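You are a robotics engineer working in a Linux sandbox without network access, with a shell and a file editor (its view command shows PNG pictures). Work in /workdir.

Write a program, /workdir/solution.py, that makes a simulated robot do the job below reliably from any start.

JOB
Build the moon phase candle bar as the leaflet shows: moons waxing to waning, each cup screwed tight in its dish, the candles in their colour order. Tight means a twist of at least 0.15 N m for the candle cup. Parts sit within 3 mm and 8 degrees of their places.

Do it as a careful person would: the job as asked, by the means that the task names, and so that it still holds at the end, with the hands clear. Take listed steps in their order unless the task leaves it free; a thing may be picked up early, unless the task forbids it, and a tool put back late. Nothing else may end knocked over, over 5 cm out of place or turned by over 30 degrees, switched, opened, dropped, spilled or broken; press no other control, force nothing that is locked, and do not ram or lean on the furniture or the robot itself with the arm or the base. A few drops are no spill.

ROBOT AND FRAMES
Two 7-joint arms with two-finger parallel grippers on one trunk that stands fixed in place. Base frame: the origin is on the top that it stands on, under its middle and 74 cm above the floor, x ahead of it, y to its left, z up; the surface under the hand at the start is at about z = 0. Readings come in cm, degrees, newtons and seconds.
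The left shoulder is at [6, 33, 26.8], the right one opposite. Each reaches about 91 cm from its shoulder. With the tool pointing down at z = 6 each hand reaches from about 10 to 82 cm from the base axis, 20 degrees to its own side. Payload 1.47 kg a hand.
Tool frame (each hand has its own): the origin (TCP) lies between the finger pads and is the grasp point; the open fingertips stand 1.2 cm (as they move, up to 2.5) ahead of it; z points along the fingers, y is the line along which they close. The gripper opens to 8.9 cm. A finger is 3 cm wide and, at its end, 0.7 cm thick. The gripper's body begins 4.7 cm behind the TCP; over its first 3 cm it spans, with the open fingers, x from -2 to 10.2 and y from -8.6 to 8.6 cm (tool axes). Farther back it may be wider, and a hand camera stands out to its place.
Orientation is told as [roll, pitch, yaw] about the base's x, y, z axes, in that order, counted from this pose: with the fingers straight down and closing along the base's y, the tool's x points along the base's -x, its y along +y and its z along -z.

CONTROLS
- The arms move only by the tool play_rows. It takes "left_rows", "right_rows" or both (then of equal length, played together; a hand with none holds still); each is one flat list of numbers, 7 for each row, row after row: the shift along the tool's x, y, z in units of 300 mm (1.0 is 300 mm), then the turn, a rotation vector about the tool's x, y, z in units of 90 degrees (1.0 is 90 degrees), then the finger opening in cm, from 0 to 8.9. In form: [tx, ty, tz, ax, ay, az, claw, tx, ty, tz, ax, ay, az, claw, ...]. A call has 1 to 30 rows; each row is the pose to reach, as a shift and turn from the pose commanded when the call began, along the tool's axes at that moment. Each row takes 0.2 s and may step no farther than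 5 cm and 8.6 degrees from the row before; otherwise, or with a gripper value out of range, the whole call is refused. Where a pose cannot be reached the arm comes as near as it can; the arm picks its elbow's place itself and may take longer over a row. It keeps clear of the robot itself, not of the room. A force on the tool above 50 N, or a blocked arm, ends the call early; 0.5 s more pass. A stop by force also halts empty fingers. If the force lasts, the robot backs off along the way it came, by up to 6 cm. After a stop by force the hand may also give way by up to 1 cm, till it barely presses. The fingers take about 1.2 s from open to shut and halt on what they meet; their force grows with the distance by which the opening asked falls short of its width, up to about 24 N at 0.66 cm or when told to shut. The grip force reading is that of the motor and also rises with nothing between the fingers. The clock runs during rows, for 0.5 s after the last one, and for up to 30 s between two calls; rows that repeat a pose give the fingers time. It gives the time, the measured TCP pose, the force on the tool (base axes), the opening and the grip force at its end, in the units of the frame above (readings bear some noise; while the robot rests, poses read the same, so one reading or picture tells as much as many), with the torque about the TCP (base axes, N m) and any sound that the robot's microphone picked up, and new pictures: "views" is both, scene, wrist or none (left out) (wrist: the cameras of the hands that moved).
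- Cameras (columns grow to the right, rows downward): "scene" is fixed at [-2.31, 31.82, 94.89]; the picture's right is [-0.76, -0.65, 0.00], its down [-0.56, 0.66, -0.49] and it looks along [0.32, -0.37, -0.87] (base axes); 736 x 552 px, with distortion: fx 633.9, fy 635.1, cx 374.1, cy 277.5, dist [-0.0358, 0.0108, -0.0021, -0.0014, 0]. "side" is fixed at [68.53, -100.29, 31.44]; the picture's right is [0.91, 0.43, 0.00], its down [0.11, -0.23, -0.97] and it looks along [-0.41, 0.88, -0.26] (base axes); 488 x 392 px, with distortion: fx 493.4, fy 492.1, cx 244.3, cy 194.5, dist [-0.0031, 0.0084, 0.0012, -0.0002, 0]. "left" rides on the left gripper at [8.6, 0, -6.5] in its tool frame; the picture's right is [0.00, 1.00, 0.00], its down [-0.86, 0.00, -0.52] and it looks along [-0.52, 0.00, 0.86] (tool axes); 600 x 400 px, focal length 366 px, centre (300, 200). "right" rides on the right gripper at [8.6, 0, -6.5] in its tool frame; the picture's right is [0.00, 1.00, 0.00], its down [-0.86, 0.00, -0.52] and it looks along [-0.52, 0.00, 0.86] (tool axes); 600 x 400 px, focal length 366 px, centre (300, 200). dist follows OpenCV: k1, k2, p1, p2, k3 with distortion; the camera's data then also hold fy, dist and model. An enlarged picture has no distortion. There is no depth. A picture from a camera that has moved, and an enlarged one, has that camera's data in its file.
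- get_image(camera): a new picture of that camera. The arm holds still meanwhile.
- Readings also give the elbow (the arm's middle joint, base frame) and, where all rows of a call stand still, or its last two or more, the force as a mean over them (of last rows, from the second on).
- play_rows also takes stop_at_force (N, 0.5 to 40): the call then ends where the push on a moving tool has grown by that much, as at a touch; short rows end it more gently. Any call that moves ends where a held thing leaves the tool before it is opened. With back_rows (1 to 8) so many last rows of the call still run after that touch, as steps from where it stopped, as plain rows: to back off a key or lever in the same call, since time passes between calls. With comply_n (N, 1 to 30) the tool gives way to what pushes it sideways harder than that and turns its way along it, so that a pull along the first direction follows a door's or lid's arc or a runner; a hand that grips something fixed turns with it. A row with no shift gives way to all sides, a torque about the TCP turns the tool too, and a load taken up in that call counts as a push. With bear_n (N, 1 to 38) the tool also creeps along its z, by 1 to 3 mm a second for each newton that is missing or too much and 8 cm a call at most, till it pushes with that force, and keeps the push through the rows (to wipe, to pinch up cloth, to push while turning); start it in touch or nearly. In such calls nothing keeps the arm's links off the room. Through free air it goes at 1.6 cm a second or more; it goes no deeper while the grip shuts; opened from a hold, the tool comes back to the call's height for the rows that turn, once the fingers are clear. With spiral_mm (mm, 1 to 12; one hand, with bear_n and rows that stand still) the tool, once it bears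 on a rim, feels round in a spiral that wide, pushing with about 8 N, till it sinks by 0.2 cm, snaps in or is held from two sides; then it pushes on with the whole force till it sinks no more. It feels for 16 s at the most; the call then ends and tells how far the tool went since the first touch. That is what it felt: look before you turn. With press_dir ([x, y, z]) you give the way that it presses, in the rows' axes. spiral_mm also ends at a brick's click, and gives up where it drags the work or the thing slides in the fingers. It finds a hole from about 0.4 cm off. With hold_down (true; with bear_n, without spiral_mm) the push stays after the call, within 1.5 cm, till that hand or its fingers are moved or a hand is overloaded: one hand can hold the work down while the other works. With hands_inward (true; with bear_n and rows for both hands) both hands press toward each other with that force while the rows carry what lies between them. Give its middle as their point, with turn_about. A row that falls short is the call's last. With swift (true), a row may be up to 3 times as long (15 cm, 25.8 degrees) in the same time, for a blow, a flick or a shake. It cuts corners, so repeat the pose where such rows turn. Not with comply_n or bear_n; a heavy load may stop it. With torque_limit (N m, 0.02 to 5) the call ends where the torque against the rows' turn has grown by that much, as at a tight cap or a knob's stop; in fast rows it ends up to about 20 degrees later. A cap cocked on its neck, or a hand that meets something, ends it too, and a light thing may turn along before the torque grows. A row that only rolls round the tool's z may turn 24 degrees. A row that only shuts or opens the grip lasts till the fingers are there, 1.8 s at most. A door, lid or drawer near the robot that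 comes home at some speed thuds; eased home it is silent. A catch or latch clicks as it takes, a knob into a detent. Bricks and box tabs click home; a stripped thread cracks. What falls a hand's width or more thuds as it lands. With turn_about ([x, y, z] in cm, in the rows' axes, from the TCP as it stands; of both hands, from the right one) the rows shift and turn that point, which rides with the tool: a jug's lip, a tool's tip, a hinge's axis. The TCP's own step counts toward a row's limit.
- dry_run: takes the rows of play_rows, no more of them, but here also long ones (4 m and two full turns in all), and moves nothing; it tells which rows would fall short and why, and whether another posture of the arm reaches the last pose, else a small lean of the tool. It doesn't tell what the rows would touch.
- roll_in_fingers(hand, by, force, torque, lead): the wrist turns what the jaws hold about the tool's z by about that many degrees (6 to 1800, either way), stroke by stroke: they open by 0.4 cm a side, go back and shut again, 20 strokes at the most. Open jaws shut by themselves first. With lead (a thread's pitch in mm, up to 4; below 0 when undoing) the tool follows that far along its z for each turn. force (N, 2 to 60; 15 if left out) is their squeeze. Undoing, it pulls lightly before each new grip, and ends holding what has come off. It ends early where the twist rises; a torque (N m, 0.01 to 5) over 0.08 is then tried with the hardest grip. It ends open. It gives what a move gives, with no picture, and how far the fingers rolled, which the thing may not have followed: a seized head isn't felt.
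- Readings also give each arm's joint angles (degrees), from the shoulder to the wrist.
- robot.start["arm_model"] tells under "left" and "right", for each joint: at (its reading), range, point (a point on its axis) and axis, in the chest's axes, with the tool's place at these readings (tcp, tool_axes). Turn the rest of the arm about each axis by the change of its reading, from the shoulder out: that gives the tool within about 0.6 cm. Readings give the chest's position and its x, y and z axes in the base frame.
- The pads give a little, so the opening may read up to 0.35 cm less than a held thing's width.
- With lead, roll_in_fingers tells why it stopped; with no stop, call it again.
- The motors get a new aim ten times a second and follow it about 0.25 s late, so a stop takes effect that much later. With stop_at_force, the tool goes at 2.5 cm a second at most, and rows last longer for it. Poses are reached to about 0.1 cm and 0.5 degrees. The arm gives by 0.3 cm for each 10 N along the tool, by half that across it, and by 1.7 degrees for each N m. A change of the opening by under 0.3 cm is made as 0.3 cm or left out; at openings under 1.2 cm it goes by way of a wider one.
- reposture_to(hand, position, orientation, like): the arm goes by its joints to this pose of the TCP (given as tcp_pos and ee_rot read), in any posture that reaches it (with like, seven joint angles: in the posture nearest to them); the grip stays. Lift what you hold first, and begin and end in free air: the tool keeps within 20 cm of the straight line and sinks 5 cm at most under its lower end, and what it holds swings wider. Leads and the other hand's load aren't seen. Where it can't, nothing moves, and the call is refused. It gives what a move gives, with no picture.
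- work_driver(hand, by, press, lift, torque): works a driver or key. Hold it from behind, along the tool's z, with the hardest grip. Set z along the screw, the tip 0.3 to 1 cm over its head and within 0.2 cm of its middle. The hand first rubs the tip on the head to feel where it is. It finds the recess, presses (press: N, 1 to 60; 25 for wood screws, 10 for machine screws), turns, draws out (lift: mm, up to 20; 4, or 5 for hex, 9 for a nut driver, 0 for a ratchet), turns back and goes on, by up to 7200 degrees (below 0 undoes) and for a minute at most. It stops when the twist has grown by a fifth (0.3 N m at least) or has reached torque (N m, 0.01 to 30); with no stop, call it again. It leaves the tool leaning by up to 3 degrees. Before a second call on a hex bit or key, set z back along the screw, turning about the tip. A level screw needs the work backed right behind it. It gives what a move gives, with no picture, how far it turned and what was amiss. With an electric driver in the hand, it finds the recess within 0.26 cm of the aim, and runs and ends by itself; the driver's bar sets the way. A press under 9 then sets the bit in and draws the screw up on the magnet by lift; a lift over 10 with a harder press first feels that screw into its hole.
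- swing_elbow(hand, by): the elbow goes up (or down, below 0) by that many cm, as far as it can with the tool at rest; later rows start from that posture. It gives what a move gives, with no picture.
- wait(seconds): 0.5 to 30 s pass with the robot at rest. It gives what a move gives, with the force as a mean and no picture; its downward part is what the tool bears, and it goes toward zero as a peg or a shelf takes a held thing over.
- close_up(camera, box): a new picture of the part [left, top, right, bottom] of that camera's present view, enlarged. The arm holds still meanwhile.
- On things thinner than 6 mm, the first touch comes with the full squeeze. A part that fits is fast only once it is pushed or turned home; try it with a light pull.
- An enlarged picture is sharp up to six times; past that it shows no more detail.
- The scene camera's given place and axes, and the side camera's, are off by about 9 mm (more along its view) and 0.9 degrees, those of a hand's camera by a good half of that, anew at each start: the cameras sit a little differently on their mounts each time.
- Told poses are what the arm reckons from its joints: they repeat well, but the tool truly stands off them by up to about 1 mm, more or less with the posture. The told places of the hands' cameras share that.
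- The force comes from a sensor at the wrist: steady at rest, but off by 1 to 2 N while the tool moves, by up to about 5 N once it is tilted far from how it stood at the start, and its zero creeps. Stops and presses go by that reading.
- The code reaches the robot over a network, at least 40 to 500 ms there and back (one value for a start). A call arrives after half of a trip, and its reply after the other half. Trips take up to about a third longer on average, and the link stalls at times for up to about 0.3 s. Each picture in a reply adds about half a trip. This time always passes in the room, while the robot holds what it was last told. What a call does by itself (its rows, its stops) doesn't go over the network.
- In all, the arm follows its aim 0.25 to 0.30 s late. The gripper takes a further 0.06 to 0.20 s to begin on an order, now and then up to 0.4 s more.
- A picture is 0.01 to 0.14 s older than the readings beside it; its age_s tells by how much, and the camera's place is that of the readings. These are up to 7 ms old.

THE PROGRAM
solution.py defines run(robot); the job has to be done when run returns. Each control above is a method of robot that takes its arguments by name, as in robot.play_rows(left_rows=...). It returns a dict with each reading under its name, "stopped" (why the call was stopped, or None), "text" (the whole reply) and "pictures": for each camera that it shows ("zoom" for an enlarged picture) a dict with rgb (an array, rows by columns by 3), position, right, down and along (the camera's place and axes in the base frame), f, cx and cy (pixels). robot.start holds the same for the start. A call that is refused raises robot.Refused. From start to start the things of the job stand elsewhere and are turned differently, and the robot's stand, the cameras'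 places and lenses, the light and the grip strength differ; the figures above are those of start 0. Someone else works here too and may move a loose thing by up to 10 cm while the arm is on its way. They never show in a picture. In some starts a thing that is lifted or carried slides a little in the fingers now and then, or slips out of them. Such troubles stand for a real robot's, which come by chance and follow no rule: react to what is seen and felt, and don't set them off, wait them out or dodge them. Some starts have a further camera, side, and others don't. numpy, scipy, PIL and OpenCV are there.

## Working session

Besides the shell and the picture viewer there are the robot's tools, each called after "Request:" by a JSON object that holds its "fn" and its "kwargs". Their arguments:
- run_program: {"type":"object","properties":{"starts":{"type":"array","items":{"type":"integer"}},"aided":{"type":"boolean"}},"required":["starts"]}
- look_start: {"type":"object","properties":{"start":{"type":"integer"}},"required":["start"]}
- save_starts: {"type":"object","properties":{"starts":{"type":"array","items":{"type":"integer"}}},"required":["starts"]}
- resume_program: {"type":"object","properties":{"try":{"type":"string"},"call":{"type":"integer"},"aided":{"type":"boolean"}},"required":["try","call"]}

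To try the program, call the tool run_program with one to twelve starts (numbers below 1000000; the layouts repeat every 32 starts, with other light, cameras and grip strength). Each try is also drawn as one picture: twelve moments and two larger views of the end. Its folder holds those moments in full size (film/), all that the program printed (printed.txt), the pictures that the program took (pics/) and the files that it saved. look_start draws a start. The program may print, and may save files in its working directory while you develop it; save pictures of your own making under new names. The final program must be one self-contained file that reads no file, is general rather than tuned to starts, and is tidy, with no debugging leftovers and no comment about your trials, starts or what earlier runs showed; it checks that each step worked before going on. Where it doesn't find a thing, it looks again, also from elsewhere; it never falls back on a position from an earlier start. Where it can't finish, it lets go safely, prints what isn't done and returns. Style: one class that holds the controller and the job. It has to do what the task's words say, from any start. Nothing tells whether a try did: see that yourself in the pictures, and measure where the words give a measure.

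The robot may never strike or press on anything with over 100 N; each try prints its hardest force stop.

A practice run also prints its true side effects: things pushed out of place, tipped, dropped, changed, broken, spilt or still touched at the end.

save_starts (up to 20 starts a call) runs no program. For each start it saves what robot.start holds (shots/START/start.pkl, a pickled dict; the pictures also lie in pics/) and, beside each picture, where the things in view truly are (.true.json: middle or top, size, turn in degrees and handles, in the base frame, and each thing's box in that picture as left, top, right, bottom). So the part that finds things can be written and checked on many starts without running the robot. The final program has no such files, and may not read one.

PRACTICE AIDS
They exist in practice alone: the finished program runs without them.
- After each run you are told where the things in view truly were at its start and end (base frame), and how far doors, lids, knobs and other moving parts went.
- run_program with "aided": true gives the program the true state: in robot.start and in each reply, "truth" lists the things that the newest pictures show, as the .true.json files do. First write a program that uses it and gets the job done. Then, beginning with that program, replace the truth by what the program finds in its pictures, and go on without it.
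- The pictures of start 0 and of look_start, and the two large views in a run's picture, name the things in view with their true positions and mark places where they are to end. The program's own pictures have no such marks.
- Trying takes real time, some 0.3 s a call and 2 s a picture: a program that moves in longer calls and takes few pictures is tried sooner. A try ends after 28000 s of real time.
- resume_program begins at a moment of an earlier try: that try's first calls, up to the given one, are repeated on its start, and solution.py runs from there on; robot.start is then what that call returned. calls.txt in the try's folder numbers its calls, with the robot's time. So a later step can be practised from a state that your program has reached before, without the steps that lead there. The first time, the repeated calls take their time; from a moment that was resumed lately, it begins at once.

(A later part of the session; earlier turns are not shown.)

```bash
cd /workdir && cat src/f_job.py
```

```text
    # ------------------------------------------------------------------ planning a transfer

    @staticmethod
    def grasps(part):
        """Families of tool poses that take the part; within a family it comes to sit alike in the hand."""
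        width, axis = WIDTHS[part.kind], part.pose[:3, 2]

        def across(tilt, yaw, along=0.0, roll=0.0):
            point = apply(part.pose, [0, 0, along])
            grasp = pinch(point, bearing(axis) + yaw, tilt, width, point[2] - width / 2 + 0.1 + 0.04 * abs(roll))
            return part.pose @ turn(z=roll) @ inverse(part.pose) @ grasp

        if not standing(part):
            for hold in (55, 180, 0.94), (-35, 0, 0.94), (45, 180, 1.05), (-45, 0, 1.05), (-25, 0, 0.94), *product((0, 25, -25), (0, 180)):
                yield 0.5 * (abs(hold[0]) == 25), [across(*hold)]
            for penalty, yaws in (4, (0, 180)), (8, (-12, 12, 168, 192)):
                yield penalty, [across(*hold) for hold in product((0, 25, -25, 45, -45, 58), yaws, [0], (0, 15, -15))]
        elif axis[2] < 0:
            for tilt, yaw in (55, 180), (-35, 0), (45, 180), (-45, 0):
                hold = turn(y=-90) @ pinch(np.array([1.0, 0, 0]), yaw, tilt, width, 0.1 - width / 2)
                yield 0, [shift(*part.pose[:3, 3]) @ turn(z=azimuth) @ hold for azimuth in range(0, 360, 15)]
        else:
            point = apply(part.pose, [{'crescent': 1, 'half': 1, 'gibbous': 0.6}.get(part.sort, 0), 0, 0])
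            yaw = bearing(part.pose[:3, 0])
            families = [[yaw], [yaw + 180]] if part.kind == 'moon' else [range(0, 360, 15)]
            for (rank, (height, floor)), tilt, azimuths in product(enumerate(HOLDS[part.kind]), (0, 20, -20, 38, -38), families):
                yield 2 * rank + 0.05 * abs(tilt), [pinch(point + height * UP, azimuth, tilt, width, point[2] + floor) for azimuth in azimuths]

    @staticmethod
    def in_hand(part, grasp):
        """The part in the tool's frame; a round one is given the turn that lays its y along the tool's."""
        pose = inverse(grasp) @ part.pose
        return moved(part, pose if part.kind == 'moon' else pose @ turn(z=bearing(pose[1]) - 90))

    def plan_setting(self, arm, load, goals, screwed):
        """The cost, the posture above and the tool pose for setting a load down at the handiest goal."""
        seats = [goal @ inverse(load.pose) for goal in goals]
        seats = [seat for seat in seats if seat[2, 2] < (-0.999 if screwed else -0.35)]
        if not seats:
            return np.inf, None, None
        routes = [[shift(z=HOVER) @ seat, seat @ shift(z=-HOVER)] + [seat @ turn(z=roll) for roll in (-120, -60) if screwed] + [seat]
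                  for seat in seats]
        costs, postures = self.plan(arm, routes, WIDTHS[load.kind] + SPARE)
        if screwed:
            cameras = np.array([[seat @ turn(z=-roll) @ CAMERA_MOUNT for roll in range(0, 121, 30)] for seat in seats])
            costs += np.maximum(0, 13 - np.linalg.norm(cameras[..., :2, 3] - arm.shoulder[:2], axis=2).min(1))
        return costs.min(), postures[costs.argmin()], seats[costs.argmin()]

    def plan_transfer(self, arms, part, goals, screwed=False):
        """The cheapest way for one of the arms to take the part to one of the goal poses."""
        best = SimpleNamespace(cost=np.inf)
        for (penalty, grasps), arm in product(self.grasps(part), arms):
            extra = penalty + 0.5 * arm.parked
            if extra >= best.cost:
                continue
            routes = [[grasp @ shift(z=-HOVER), shift(z=HOVER) @ grasp, grasp] for grasp in grasps]
            costs, postures = self.plan(arm, routes, WIDTHS[part.kind] + SPARE)
            grasp, cost = grasps[costs.argmin()], costs.min() + extra
            if cost < best.cost:
                cost += self.plan_setting(arm, self.in_hand(part, grasp), goals, screwed)[0]
            if cost < best.cost:
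                best = SimpleNamespace(cost=cost, arm=arm, grasp=grasp, posture=postures[costs.argmin()], goals=goals)
        return best

    @staticmethod
    def variants(part):
        """The poses that differ only by the part's symmetry."""
        step = 15 if part.kind != 'moon' else 180 if part.sort == 'full' else 360
        return [yawed(part.pose, yaw) for yaw in range(0, 360, step)]

    def free_spots(self, near):
        """Roomy places on the table, the handier first."""
        points = lattice((4, 60), (-60, 60), (0, 0), 2)
        room = self.levels[0][1][self.cells(points)]
        reaches = np.linalg.norm(points[:, None, :2] - [arm.shoulder[:2] for arm in self.arms], axis=2)
        costs = (np.maximum(0, 9 - room) + 0.2 * np.maximum(0, 28 - reaches.min(1))
                 + 0.05 * np.linalg.norm(points[:, None] - near, axis=2).sum(1))
        spots = []
        for index in np.argsort(costs):
            if room[index] > 3.5 and len(spots) < 20 and all(np.linalg.norm(points[index] - spot) > 7 for spot in spots):
                spots.append(points[index])
        return [shift(*spot) for spot in spots]

    def plan_staging(self, part, target):
        """A transfer to a free spot: upright if it can then go on to its target, else lying where there is more room."""
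        spots, options = self.free_spots([middle(part), middle(target)]), []
        for spot in spots:
            staged = moved(part, spot @ shift(z=1.55 * (part.kind == 'cup')))
            transfer = self.plan_transfer(self.arms, part, self.variants(staged))
            if transfer.cost < np.inf:
                transfer.cost += self.plan_transfer(self.arms, staged, self.variants(target), part.kind == 'cup').cost
                options.append(transfer)
            if sum(option.cost < np.inf for option in options) == 3:
                break
        awkward = part.kind == 'cup' and all(option.cost > 9 for option in options)
        for spot in spots[:6] if awkward else []:
            lying = [spot @ shift(z=1.2) @ turn(z=yaw) @ turn(y=90) for yaw in range(0, 360, 30)]
            routes = [[next(self.grasps(moved(part, pose)))[1][0]] for pose in lying]
            costs = np.min([self.plan(arm, routes, WIDTHS['cup'] + SPARE)[0] for arm in self.arms], 0)
            goals = [pose @ turn(z=roll) for pose, cost in zip(lying, costs) if cost < costs.min() + 1 for roll in (0, 180)]
            options.append(self.plan_transfer(self.arms, part, goals))
            options[-1].cost += costs.min()
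        return min(options, key=lambda option: option.cost, default=SimpleNamespace(cost=np.inf))

    # ------------------------------------------------------------------ handling

    def check_hold(self, arm):
        if abs(self.width(arm) - WIDTHS[arm.load.kind]) > 0.4:
            kind, arm.load = arm.load.kind, None
            raise Setback(f'the {kind} is not in the hand')

    def take(self, part, transfer):
        """Looks at the part once more from above, grips it and lifts it."""
        arm, hold = transfer.arm, inverse(part.pose) @ transfer.grasp
        self.grip(arm, WIDTHS[part.kind] + SPARE)
        self.travel(arm, transfer.grasp @ shift(z=-HOVER), transfer.posture, then=transfer.grasp)
        view = self.look(arm)
        guess = moved(part, self.square_with_rack(view, part.pose)) if part.kind == 'moon' else part
        found = self.sight([view], [guess], 1.5, () if standing(part) else (3,))
        if part.kind == 'moon':
            found.pose = found.pose @ shift(x=(inverse(found.pose) @ part.pose)[0, 3])
        grasp = found.pose @ hold
        self.misses.append((arm, transfer.posture))
        if self.move(arm, grasp @ shift(z=0.5 - HOVER), 1.0) or self.move(arm, grasp, 0.5, stop_at_force=5):
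            raise Setback(f'the hand met something on its way to the {part.kind}')
        self.grip(arm, max(0.0, WIDTHS[part.kind] - 0.8))
        arm.load, arm.source = self.in_hand(found, grasp), found
        self.check_hold(arm)
        self.misses.pop()
        self.parts = [other for other in self.parts if other is not part]
        self.rise(arm, HOVER, step=0.7)
        self.check_hold(arm)

    def carry(self, arm, goals, screwed=False):
        """Brings the hand over the handiest goal and gives the tool pose that has its load there."""
        def attempt():
            cost, posture, seat = self.plan_setting(arm, arm.load, goals, screwed)
            if cost == np.inf:
                raise Setback(f'the {arm.load.kind} cannot be set down there')
            self.travel(arm, shift(z=HOVER) @ seat, posture, then=seat)
            return seat

        return self.insist(attempt)

    def height_over(self, arm, seat):
        self.check_hold(arm)
        return self.pose(arm)[2, 3] - seat[2, 3]

    def lower(self, arm, seat, depth):
        """Lowers the load till it touches; tells how far above the seat it stays."""
        self.check_hold(arm)
        if not self.move(arm, shift(z=depth + 0.5) @ seat, 0.5, stop_at_force=5):
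            self.move(arm, shift(z=-0.5) @ seat, 0.15, stop_at_force=3)
        return self.height_over(arm, seat)

    def press(self, arm, seat, **options):
        """Pushes the load straight down; tells how far above the seat it stays."""
        self.move(arm, arm.aim, hold=4, bear_n=8, press_dir=(-arm.aim[2, :3]).tolist(), **options)
        arm.aim = self.pose(arm)
        return self.height_over(arm, seat)

    def insert(self, arm, seat, spiral):
        """Lowers the load into its place, feeling round for the way in if it lands on the rim; tells whether it went in.

        A load that has slid in the fingers keeps the tool high even when it is in. For a cup, only screwing can tell.
        """
        depth = DEPTHS[arm.load.kind]
        height, highest = self.lower(arm, seat, depth), 0.65 * depth
        if 0.15 < height < depth + 1:
            height = self.press(arm, seat)
        if highest < height < depth + 1:
            highest = depth + 1 if arm.load.kind == 'cup' else max(depth - 0.25, height - depth / 2)
            height = self.press(arm, seat, spiral_mm=spiral)
        if height > highest:
            self.rise(arm, HOVER - height, step=0.7)
        return height <= highest

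    def release(self, arm):
        self.grip(arm, WIDTHS[arm.load.kind] + SPARE)
        arm.load = None

    def withdraw(self, arm):
        self.move(arm, arm.aim @ shift(z=-HOVER), 1.0)

    def change_posture(self, arm, cramped):
        """Leaves the cup on its stud and comes down round it again in another posture."""
        goals = self.variants(moved(arm.load, arm.aim @ arm.load.pose))
        self.misses.append((arm, cramped))
        self.grip(arm, WIDTHS['cup'] + SPARE)
        self.withdraw(arm)
        if self.move(arm, self.carry(arm, goals, screwed=True), 0.5, stop_at_force=5):
            raise Setback('the hand met something on its way to the cup')

    def screw_tight(self, arm):
        """Turns the cup on its stud till the twist rises at the thread's end; if it does not, the cup is lifted off again."""
        start, rolled, stop = arm.aim, 0.0, ''
        self.grip(arm, WIDTHS['cup'] + SPARE)
        for _ in range(8):
            posture = self.joints(arm)
            reply = self.call('roll_in_fingers', hand=arm.name, by=1700 - rolled, force=20, torque=TWIST, lead=1.0)
            rolled, stop, arm.aim = rolled + abs(reply['fingers rolled']), reply['stopped'] or '', self.pose(arm)
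            if rolled > 1600 or (stop and 'room' not in stop):
                break
            if stop:
                self.change_posture(arm, posture)
                start = arm.aim
        if 'twist' in stop:
            if rolled > 900:
                return True
            self.call('roll_in_fingers', hand=arm.name, by=-rolled - 180, force=20, torque=2 * TWIST, lead=-1.0)
            arm.aim = self.pose(arm)
        self.grip(arm, WIDTHS['cup'] + SPARE)
        self.move(arm, start)
        self.grip(arm, WIDTHS['cup'] - 0.8)
        if self.rise(arm, HOVER, step=0.3, stop_at_force=6):
            self.release(arm)
            raise Setback('the cup neither tightens nor comes off')
        self.check_hold(arm)
        return False

    def stage(self, part, transfer):
        """Moves a part to a free spot."""
        arm = transfer.arm
        self.take(part, transfer)
        seat = self.carry(arm, transfer.goals)
        if self.lower(arm, seat, 0.5) > 1.0:
            self.rise(arm, HOVER, step=0.7)
            raise Setback('the spot is not free')
        vars(part).update(pose=seat @ arm.load.pose, known=False)
        self.parts.append(part)
        self.release(arm)
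        self.withdraw(arm)

    def put_back(self, arm):
        """Returns the load to where it was taken from or, failing that, lowers it till it rests on something."""
        self.check_hold(arm)
        part = arm.source
        try:
            seat = self.carry(arm, self.variants(part))
            if part.kind in ('dish', 'cup') or not any(self.insert(arm, seat, spiral) for spiral in (4, 8)):
                self.lower(arm, seat, DEPTHS[part.kind])
        except Setback:
            if arm.load:
                self.rise(arm, -self.pose(arm)[2, 3], step=1.5, stop_at_force=4)
        if arm.load:
            self.release(arm)

    def fit(self, arm, key):
        """Puts the load in its place on the bar."""
        kind, screwed = key[0], key[0] == 'cup'
        for spiral in (3, 5, 8):
            seat = inverse(self.bar) @ self.carry(arm, self.variants(self.target(key)), screwed)
            self.sight_bar([self.look(arm)])
            if self.insert(arm, shift(z=THREAD * screwed) @ self.bar @ seat, spiral) and (not screwed or self.screw_tight(arm)):
                self.release(arm)
                return self.withdraw(arm)
        raise Setback(f'the {kind} does not go into its place')

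    # ------------------------------------------------------------------ the job

    def target(self, key):
        return moved(PLACES[key], self.bar @ PLACES[key].pose)

    def shows(self, views, key):
        """Whether one of the views shows the part in its place."""
        return any(self.rate([view], self.target(key), 0.3).score > 0.55 for view in views)

    def confirm(self, arm, key):
        """Counts a place as done if the part is seen in it, from above or else from a side; a cup was felt to be tight."""
        self.done.add(key)
        self.map_obstacles()
        for side in (0, -90, 90):
            with suppress(Setback):
                azimuths = bearing(self.bar[:3, 0]) + side + np.array([-30, 0, 30])
                view = self.peer(arm, self.target(key), azimuths) if side else self.look(arm)
                with suppress(Setback):
                    self.sight_bar([view])
                if self.shows([view], key):
                    return
        if key[0] != 'cup':
            self.done.remove(key)
        raise Setback(f'the {key[0]} is not seen in its place')

    def choose(self, key):
        """The loose part for a place: one that lies on the bar, else one as far left or right among its like as the place is."""
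        target = self.target(key)
        rivals = [self.target(other) for other in PLACES if other not in self.done and (other[0], PLACES[other].sort) == (key[0], target.sort)]
        rank = sum(rival.pose[1, 3] < target.pose[1, 3] - 0.1 for rival in rivals)
        while True:
            alike = [part for part in self.parts if (part.kind, part.sort) == (target.kind, target.sort)]
            alike = alike or [part for part in self.parts if part.kind == target.kind == 'moon' and not part.known]
            if not alike:
                raise Setback(f'no {target.kind} for this place is in sight')
            alike = [part for part in alike if self.floor(part.pose[:3, 3])] or alike
            part = sorted(alike, key=lambda part: part.pose[1, 3])[min(rank, len(alike) - 1)]
            self.inspect(part)
            if part.sort == target.sort:
                return part

    def fetch(self, part, target):
        """Takes the part so that it can go to its target and gives the arm; if there is no such way, stages it."""
        self.map_obstacles(part)
        transfer = self.plan_transfer(self.arms, part, self.variants(target), part.kind == 'cup')
        if transfer.cost < np.inf:
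            self.take(part, transfer)
            return transfer.arm
        if part.kind in ('dish', 'cup'):
            transfer = self.plan_staging(part, target)
        if transfer.cost == np.inf:
            raise Setback(f'no way was found to bring the {part.kind} to its place')
        return self.stage(part, transfer)

    def place(self, key):
        part = self.choose(key)
        for _ in range(4):
            self.inspect(part)
            arm = self.insist(lambda: self.fetch(part, self.target(key)))
            if arm:
                self.fit(arm, key)
                return self.confirm(arm, key)
        raise Setback(f'the {part.kind} could not be brought within reach')

    def recover(self):
        """Brings the hands up, empty."""
        self.map_obstacles()
        for arm in self.arms:
            with suppress(Setback):
                if arm.load:
                    self.put_back(arm)
            arm.load = None
            if self.pose(arm)[2, 3] < 20:
                self.grip(arm, min(8.9, max(arm.claw, self.width(arm) + SPARE)))
                self.withdraw(arm)

    def achieve(self, key):
        """Tries for a place; after a setback, everything is looked at afresh."""
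        for _ in range(5):
            if key in self.done or self.patience == 0:
                break
            try:
                if self.stale:
                    self.survey()
                self.stale = False
                self.place(key)
            except Setback as setback:
                print(f'{key[0]} {key[1] + 1}: {setback}')
                self.stale, self.patience = True, self.patience - 1
                self.recover()
        self.misses = []

    def review(self):
        """Looks the bar over and strikes off what is no longer in its place."""
        self.map_obstacles()
        views = self.circle_bar()
        self.sight_bar(self.best_views(views, self.bar[:3, 3], 3))
        for key in list(self.done):
            if key[0] in ('moon', 'candle') and not self.shows(views, key):
                self.done.remove(key)
                self.stale = True

    def build(self):
        self.get_bearings()
        for _ in range(2):
            for kind, index in PLACES:
                if kind not in BENEATH or (BENEATH[kind], index) in self.done:
                    self.achieve((kind, index))
            with suppress(Setback):
                self.review()
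            if len(self.done) == len(PLACES):
                break

    def finish(self):
        """Clears the hands away and says what is not done."""
        self.recover()
        for arm in self.arms:
            with suppress(Setback):
                if not arm.parked:
                    self.park(arm)
        missing = [f'{kind} {index + 1}' for kind, index in PLACES if (kind, index) not in self.done]
        print('Not done: ' + ', '.join(missing) if missing else 'The candle bar is built.')

    def run(self):
        """Whatever ends the job, the hands let go safely."""
        try:
            self.build()
        except Exception as reason:
            print(f'Giving up: {reason}')
        self.finish()


def run(robot):
    CandleBar(robot).run()
```

```bash
cd /workdir && cat src/c_vision.py src/d_stock.py
```

```text
    # ------------------------------------------------------------------ pictures

    def look(self, arm):
        picture = self.call('get_image', camera=arm.name)['pictures'][arm.name]
        return self.make_view(arm, picture, self.pose(arm), self.width(arm))

    def make_view(self, arm, picture, tool, opening):
        self.view_count += 1
        view = SimpleNamespace(arm=arm, tool=tool, opening=opening, load=arm.load, rgb=picture['rgb'], f=picture['f'],
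                               centre=np.array([picture['cx'], picture['cy']]) - 0.5, number=self.view_count)
        return self.unmasked(view)

    @staticmethod
    def camera(view):
        return view.tool @ view.arm.mount

    def project(self, view, points, camera=None):
        seen = apply(inverse(self.camera(view) if camera is None else camera), points)
        return view.f * seen[..., :2] / np.maximum(seen[..., 2:], 0.01) + view.centre

    def locate(self, view, pixel, height):
        """Where the ray through a pixel meets that height."""
        camera = self.camera(view)
        ray = camera[:3, :3] @ [*(pixel - view.centre), view.f]
        return camera[:3, 3] + ray * (height - camera[2, 3]) / ray[2]

    @staticmethod
    def chroma(view):
        """Red and blue against green, as logarithms."""
        logs = np.log(cv2.GaussianBlur(view.rgb.astype(np.float32), (0, 0), 0.8) + 4)
        return logs[..., 0] - logs[..., 1], logs[..., 2] - logs[..., 1]

    def learn_table_colour(self, arm, views):
        red, blue = np.concatenate([np.array(self.chroma(view))[:, :260] for view in views], 1)
        counts, reds, blues = np.histogram2d(red.ravel(), blue.ravel(), [np.arange(0.08, 0.5, 0.01), np.arange(-0.18, 0.2, 0.01)])
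        i, j = np.unravel_index(cv2.GaussianBlur(counts, (0, 0), 2).argmax(), counts.shape)
        arm.table_colour = np.float32([reds[i], blues[j]])

    def feature(self, view, name):
        """How much each pixel looks like that, from 0 to 1; colours are taken relative to the table's."""
        key = view.number, name
        if key not in self.features:
            red, blue = np.array(self.chroma(view)) - view.arm.table_colour[:, None, None]
            light = cv2.GaussianBlur(view.rgb.astype(np.float32).mean(2), (0, 0), 0.6) / 255
            makers = {
                'table': lambda: ramp(red, -0.14, -0.08) * ramp(red, 0.32, 0.24) * ramp(abs(blue), 0.14, 0.07),
                'grey': lambda: ramp(red, -0.04, -0.18) * ramp(red, -0.45, -0.35) * ramp(abs(blue), 0.25, 0.15),
                'wood': lambda: ramp(light, 0.55, 0.4) * ramp(blue, -0.02, -0.1) * ramp(blue, -0.6, -0.45),
                'gold': lambda: ramp(blue, -0.4, -0.8) * ramp(red, -0.35, -0.2) * ramp(red, 0.7, 0.5),
                'brass': lambda: ramp(blue, -0.15, -0.55) * ramp(red, -0.35, -0.2),
                'yellow': lambda: ramp(blue, -0.55, -1.1) * ramp(red, -0.35, -0.2) * ramp(red, 0.3, 0.15),
                'green': lambda: ramp(red, -0.2, -0.5) * ramp(blue, 0.1, -0.1),
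                'red': lambda: ramp(red, 0.3, 0.8),
                'blue': lambda: ramp(blue, 0.08, 0.35),
                'dark': lambda: 1 - 2 * light,
                'light': lambda: 2 * light}
            self.features = dict(list(self.features.items())[-35:])
            self.features[key] = makers[name]().astype(np.float32)
        return self.features[key]

    def render(self, view, pose, shape, size=None, corner=(0, 0)):
        """The silhouette of a shape, which is a list of convex pieces."""
        mask = np.zeros(view.rgb.shape[:2] if size is None else size, np.uint8)
        to_camera = inverse(self.camera(view)) @ pose
        for piece in shape:
            points = apply(to_camera, piece)
            if points[:, 2].min() > 1:
                pixels = np.clip(view.f * points[:, :2] / points[:, 2:] + view.centre - corner, -4000, 4000)
                cv2.fillConvexPoly(mask, cv2.convexHull(np.int32(np.rint(16 * pixels))), 1, cv2.LINE_8, 4)
        return mask

    def unmasked(self, view):
        """The view with all pixels counted as visible that the robot does not cover."""
        hidden = self.render(view, view.tool, [lattice(*box, 1000) for box in finger_boxes(view.opening)])
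        slack = 41 if view.arm.mount is CAMERA_MOUNT else 9
        hidden = cv2.dilate(hidden, np.ones((slack, slack))) | self.render(view, np.eye(4), self.uprights)
        return SimpleNamespace(**{**vars(view), 'visible': 1 - hidden})

    def cover(self, view, parts):
        """The pixels that these parts take up, with a margin."""
        mask = np.zeros(view.rgb.shape[:2], np.uint8)
        for part in parts:
            mask |= self.render(view, part.pose, part.body)
        return cv2.dilate(mask, np.ones((9, 9)))

    def masked(self, view, parts=()):
        """The view without the pixels of these parts and of the hand's load."""
        held = [moved(view.load, view.tool @ view.load.pose)] if view.load else []
        return SimpleNamespace(**{**vars(view), 'visible': view.visible * (1 - self.cover(view, [*parts, *held]))})

    @staticmethod
    def sample(image, pixels):
        pixels = np.float32(np.clip(pixels, -100, 2000))
        return cv2.remap(np.asarray(image, np.float32), pixels[..., 0], pixels[..., 1], cv2.INTER_LINEAR, borderValue=0)

    def mosaic(self, views, name, height, known=()):
        """A feature on the map's cells at that height, as the mean over the views; known parts count as bare table."""
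        total, count = np.zeros(MAP_SHAPE, np.float32), np.zeros(MAP_SHAPE, np.float32)
        for view in views:
            seen = cv2.transform(MAP_POINTS, (inverse(self.camera(view)) @ shift(z=height - 1))[:3])
            pixels = view.f * seen[..., :2] / np.maximum(seen[..., 2:], 0.01) + np.float32(view.centre)
            weight = self.sample(view.visible, pixels)
            image = np.where(self.cover(view, known), np.float32(name == 'table'), self.feature(view, name))
            total += weight * self.sample(image, pixels)
            count += weight
        return total / np.maximum(count, 1)

    # ------------------------------------------------------------------ fitting shapes

    def edge_marks(self, view, pose, piece, name, reach):
        """Points on a convex piece's outline, the pixels where the picture shows them, and the outline's normals."""
        corners = self.project(view, apply(pose, piece))
        order = cv2.convexHull(np.float32(corners), returnPoints=False)[:, 0]
        starts, ends = piece[order], piece[np.roll(order, -1)]
        ways = corners[np.roll(order, -1)] - corners[order]
        lengths = np.linalg.norm(ways, axis=1) + 1e-9
        travelled = np.r_[0, np.cumsum(np.minimum(lengths, 3000))]
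        spots = np.arange(1.5, travelled[-1], max(3, travelled[-1] / 200))
        side = np.searchsorted(travelled, spots) - 1
        share = (spots - travelled[side]) / np.diff(travelled)[side]
        points = starts[side] + share[:, None] * (ends - starts)[side]
        normals = (ways[:, ::-1] * [1, -1] / lengths[:, None])[side]
        pixels = self.project(view, apply(pose, points))
        steps = np.arange(-reach - 1, reach + 1.01, 0.5)
        across = pixels[:, None] + steps[:, None] * normals[:, None]
        if not len(points):
            return points, pixels, normals, np.zeros(0, bool)
        profile = self.sample(self.feature(view, name), across)
        drop = profile[:, :-4] - profile[:, 4:]
        peak = drop[:, 1:-1].argmax(1) + 1
        before, top, after = (drop[np.arange(len(peak)), peak + i] for i in (-1, 0, 1))
        offset = steps[peak + 2] + 0.25 * np.clip((before - after) / (before - 2 * top + after - 1e-6), -2, 2)
        shown = (self.sample(view.visible, across).min(1) > 0.9) & (apply(pose, points)[:, 2] > 0.03)
        sharp = (top > (0.06 if name in ('dark', 'light') else 0.15)) & (top >= before) & (top >= after)
        return points[shown], (pixels + offset[:, None] * normals)[shown], normals[shown], sharp[shown]

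    def align(self, views, pose, pieces, reaches, slack=(1, 1, 0, 0, 0, 10), calibrate=False):
        """Fits a pose to the edges of (piece, feature) pairs; gives it and the share of the edges that agree.

        slack bounds the shifts and turns along the pose's axes. With calibrate, the camera's mount is fitted too.
        """
        arm = views[0].arm
        slack = np.r_[slack, np.repeat([0.5, 0.15], 3) * calibrate]
        free = np.flatnonzero(slack)
        start, mount, state = pose, arm.mount, np.zeros(len(free))

        def changed(values):
            change = np.zeros(12)
            change[free] = values
            return start @ shift(*change[:3]) @ turn(*change[3:6]), mount @ shift(*change[6:9]) @ turn(*change[9:])

        def misfits(values, marks):
            moved, mounted = changed(values)
            return np.concatenate([((self.project(view, apply(moved, points), view.tool @ mounted if calibrate else None)
                                     - pixels) * normals).sum(1) for view, (points, pixels, normals) in zip(views, marks)])

        for reach in reaches:
            found = [[np.concatenate(column) for column in
                      zip(*[self.edge_marks(view, pose, piece, name, reach) for piece, name in pieces])] for view in views]
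            marks = [[column[each[3]] for column in each[:3]] for each in found]
            state = least_squares(lambda values: np.r_[misfits(values, marks), values / slack[free]], state,
                                  loss='cauchy' if reach < 4 else 'soft_l1', f_scale=0.25 * reach, max_nfev=8).x
            pose = changed(state)[0]
            if calibrate:
                arm.mount = changed(state)[1]
        return pose, (abs(misfits(state, marks)) < 1.2).sum() / max(50, sum(len(each[3]) for each in found))

    def match(self, view, pose, shape, name, radius):
        """Slides a shape over the picture, up to that far; gives the best contrast (0 to 1) and the pose there."""
        points = apply(pose, np.vstack(shape))
        middle, pixels = points.mean(0), self.project(view, points)
        scale = view.f / np.linalg.norm(middle - self.camera(view)[:3, 3])
        rim, reach = max(2, round(0.35 * scale)), round(radius * scale)
        corner = np.floor(pixels.min(0)).astype(int) - rim - 2
        size = np.ceil(pixels.max(0)).astype(int) + rim + 3 - corner
        if size.max() > 700 or abs(corner).max() > 900:
            return 0.0, pose
        inside = self.render(view, pose, shape, size[::-1], corner)
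        outside = cv2.dilate(inside, cv2.getStructuringElement(cv2.MORPH_ELLIPSE, (2 * rim + 1,) * 2)) - inside
        window = np.float32([[1, 0, reach - corner[0]], [0, 1, reach - corner[1]]])
        seen, image = (cv2.warpAffine(each, window, tuple(int(n) for n in size + 2 * reach), flags=cv2.INTER_NEAREST)
                       for each in (view.visible, self.feature(view, name)))
        seen = np.float32(seen)
        within, beside = (cv2.matchTemplate(image * seen, mask, cv2.TM_CCORR)
                          / np.maximum(cv2.matchTemplate(seen, mask, cv2.TM_CCORR), least * mask.sum() + 1)
                          for mask, least in ((np.float32(inside), 0.6), (np.float32(outside), 0.3)))
        _, score, _, best = cv2.minMaxLoc(within - beside)
        moved = self.locate(view, self.project(view, middle) + best - reach, middle[2])
        return score, shift(*(moved - middle)) @ pose

    # ------------------------------------------------------------------ the bar and the cameras

    def bar_pieces(self):
        pieces = [(BAR, 'dark')]
        pieces += [(apply(slot, SLOT_HOLE), 'dark') for i, slot in enumerate(SLOTS) if ('moon', i) not in self.done]
        pieces += [(apply(stud, STUD), 'gold') for i, stud in enumerate(STUDS) if ('cup', i) not in self.done]
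        pieces += [(apply(stud, DISH_RIM), 'light') for i, stud in enumerate(STUDS) if ('dish', i) in self.done]
        return pieces + [(apply(PLACES[key].pose, PLACES[key].shape[0]), 'gold') for key in self.done if key[0] == 'cup']

    @staticmethod
    def spot(yaws, layers):
        """The flat pose at which (map, region) pairs agree best; a region tells which local x, y belong to it."""
        offsets = np.dstack([*(np.indices((101, 101)) - 49.5) * 2 * CELL, np.zeros((101, 101))])
        best = 0.0, np.eye(4)
        for yaw in yaws:
            x, y, _ = apply(turn(z=-yaw), offsets).transpose(2, 0, 1)
            response = np.mean([cv2.filter2D(chart[::2, ::2], -1, np.float32(region(x, y) / region(x, y).sum()))
                                for chart, region in layers], 0)
            _, score, _, (column, row) = cv2.minMaxLoc(response)
            if score > best[0]:
                best = score, shift(*MAP_ORIGIN + 2 * CELL * np.array([row, column]) - CELL) @ turn(z=yaw)
        return best

    def spot_bar(self, views):
        """A dark oblong with the table round it; it may come out turned end for end."""
        contrast = self.mosaic(views, 'wood', BAR_TOP) - self.mosaic(views, 'table', BAR_TOP)
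        return self.spot(range(0, 180, 2), [
            (contrast, lambda x, y: (abs(x) < 21) & (abs(y) < 5.8)),
            (-contrast, lambda x, y: abs(np.maximum(abs(x) - 21, abs(y) - 5.8) - 1) < 1)])

    def spot_leaflet(self, views):
        """The middle of the leaflet's lower edge, with x pointing the way it leans."""
        contrast = self.mosaic(views, 'grey', 0) - self.mosaic(views, 'table', 0)
        return self.spot(range(-60, 61, 2), [
            (contrast, lambda x, y: (abs(x - 2) < 2) & (abs(y) < 21)),
            (-contrast, lambda x, y: (abs(x + 1) < 1) & (abs(y) < 21)),
            (-contrast, lambda x, y: (abs(x - 1) < 1) & (abs(abs(y) - 22) < 1))])

    def orient_bar(self, views, pose):
        """Of the two ways round, the one that puts the slots on the dark spots."""
        def darkness(candidate):
            spots = apply(candidate, [slot[:3, 3] for slot in SLOTS])[None]
            total = 0.0
            for view in views:
                pixels = self.project(view, spots)
                light = self.feature(view, 'light')
                hollow = cv2.morphologyEx(light, cv2.MORPH_BLACKHAT, np.ones((25, 25)))
                total += (self.sample(cv2.dilate(hollow, np.ones((9, 9))), pixels) * self.sample(view.visible, pixels)).sum()
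            return total

        return max(pose, pose @ turn(z=180), key=darkness)

    def calibrate(self, views, pose):
        """Fits the mount of the camera that took these views, and the bar's pose with it."""
        pose, _ = self.align(views, pose, self.bar_pieces()[:1], (30, 18, 10, 6), (3, 3, 0, 0, 0, 10), True)
        return self.align(views, self.orient_bar(views, pose), self.bar_pieces(), (6, 4, 3, 2, 2), calibrate=True)

    # ------------------------------------------------------------------ finding the parts

    def floor(self, points):
        """The height of what lies under these points: the bar or the table."""
        local = apply(inverse(self.bar), points)[..., :2]
        return BAR_TOP * ((local > BAR.min(0)[:2]) & (local < BAR.max(0)[:2])).all(-1)

    def peaks(self, views, name, heights, radius, least, ground):
        """Places on the ground given where a feature stands out in a round patch at these heights."""
        chart = np.mean([self.mosaic(views, name, height, self.parts + self.placed()) for height in heights], 0)
        distance = CELL * np.hypot(*np.indices((41, 41)) - 20)
        patch, ring = distance <= radius, abs(distance - radius - 1.2) < 0.6
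        response = cv2.filter2D(chart, -1, np.float32(patch / patch.sum() - ring / ring.sum()))
        self.paint(response, apply(self.leaflet, lattice((0, 60), (-21, 21), (0, 0), 60)), 0)
        tops = (response * ground > least) & (response >= cv2.dilate(response, np.uint8(distance <= 2)))
        return [shift(*MAP_ORIGIN + CELL * cell) for cell in np.argwhere(tops)]

    def best_views(self, views, point, count=5):
        """The nearest views that show the surroundings of a point."""
        def rank(view):
            shown = self.sample(view.visible, self.project(view, point + circle(2.0)[None])).mean()
            return np.linalg.norm(self.camera(view)[:3, 3] - point) / (shown ** 3 + 1e-6)

        return [view for view in sorted(views, key=rank)[:count] if rank(view) < 130]

    def rate(self, views, part, radius):
        """The part moved to where the views show it best, with the mean contrast as its score."""
        scores, poses = zip(*[self.match(view, part.pose, part.shape, part.colour, radius) for view in views])
        found = moved(part, np.average(poses, 0, np.maximum(scores, 0.01) ** 2))
        found.score = np.mean(scores)
        return found

    def recognise(self, views, guesses, radius, yaws=()):
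        """The guess that the views bear out best, after turning the better ones by the yaws, one after another."""
        rated = sorted((self.rate(views, guess, radius) for guess in guesses), key=lambda part: -part.score)
        for yaw in yaws:
            rated = [max([self.rate(views, moved(part, yawed(part.pose, angle)), 0.4) for angle in (0, -yaw, yaw)],
                         key=lambda part: part.score) for part in rated[:3]]
        return max(rated, key=lambda part: part.score)

    def lacking(self, kind, sort=None):
        """How many such parts are still wanted that are neither in a hand nor in the stock."""
        def count(parts):
            return sum(part.kind == kind and sort in (None, part.sort) for part in parts if part)

        return count(PLACES.values()) - count(self.placed() + self.parts + [arm.load for arm in self.arms])

    def adopt(self, views, spots, guesses, yaws=(), least=0.42):
        """Tries the guesses at each spot and adds the clearest finds to the stock, as far as they are wanted."""
        found = []
        for spot in spots:
            rivals = [moved(guess, spot @ guess.pose) for guess in guesses]
            near = self.best_views(views, middle(rivals[0]))
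            if near:
                found.append(self.recognise(near, rivals, 1.0, yaws))
        for part in sorted(found, key=lambda part: -part.score):
            apart = all(np.linalg.norm(middle(part) - middle(other)) > 2.3 for other in self.parts + self.placed())
            if part.score > least and apart and self.lacking(part.kind, part.sort if part.kind == 'candle' else None) > 0:
                self.parts.append(part)

    def take_stock(self, views):
        """Finds the loose parts, and maps whatever else is not bare table."""
        self.parts = []
        bare = cv2.blur(self.mosaic(views, 'table', RACK_TOP), (17, 17))
        for colour in COLOURS:
            if self.lacking('candle', colour):
                spots = self.peaks(views, colour, [3, 6, 9], 0.6, 0.25, bare < 0.4)
                self.adopt(views, spots, [make_part('candle', colour, shift(z=0.6))])
        if self.lacking('moon'):
            guesses = [make_part('moon', phase, shift(z=RACK_TOP) @ turn(z=yaw) @ shift(x=-lean))
                       for phase, lean in zip(PHASES, (1.0, 0.8, 0.4, 0)) for yaw in range(0, 360, 30)]
            self.adopt(views, self.peaks(views, 'gold', [2.5, 4, 5.5], 0.9, 0.12, bare < 0.4), guesses, (10, 4))
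        for floor, least in (0, 0.6), (BAR_TOP, 0.45):
            ground = self.floor(MAP_POINTS) == floor
            if self.lacking('cup'):
                spots = self.peaks(views, 'gold', [floor + 1.2], 1.2, 0.2, ground)
                self.adopt(views, spots, self.cup_guesses(shift(z=floor)), (7,), 0.5)
            if self.lacking('dish'):
                spots = self.peaks(views, 'grey', [floor + 1.1], 2.5, least / 2, ground)
                self.adopt(views, spots, [make_part('dish', None, shift(z=floor))], (), least)
        self.map_clutter(views)

    def map_clutter(self, views):
        """What is not seen to be bare table counts as high as a box, but as low as a rack round racked parts."""
        bar = SimpleNamespace(pose=self.bar, body=[BAR])
        leaflet = SimpleNamespace(pose=self.leaflet, body=[np.vstack([lattice((0, 20), (-21, 21), (0, 0), 50),
                                                                      lattice((16, 16), (-21, 21), (29, 29), 50)])])
        bare = self.mosaic(views, 'table', 1.0, self.parts + self.placed() + [bar, leaflet])
        self.paint(bare, apply(self.bar, block(44, 14, 0, 0)), 1)
        heights = np.full(MAP_SHAPE, 4.6, np.float32)
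        for part in self.parts:
            if part.kind in ('moon', 'candle') and standing(part):
                self.paint(heights, apply(part.pose, circle(5.5)), BAR_TOP)
                self.paint(bare, apply(part.pose, block(6, 4.6, 0, 0) if part.kind == 'moon' else circle(2.6)), 0)
        self.clutter = heights * cv2.morphologyEx(np.uint8(bare < 0.4), cv2.MORPH_OPEN, np.ones((3, 3)))
        self.map_obstacles()
```

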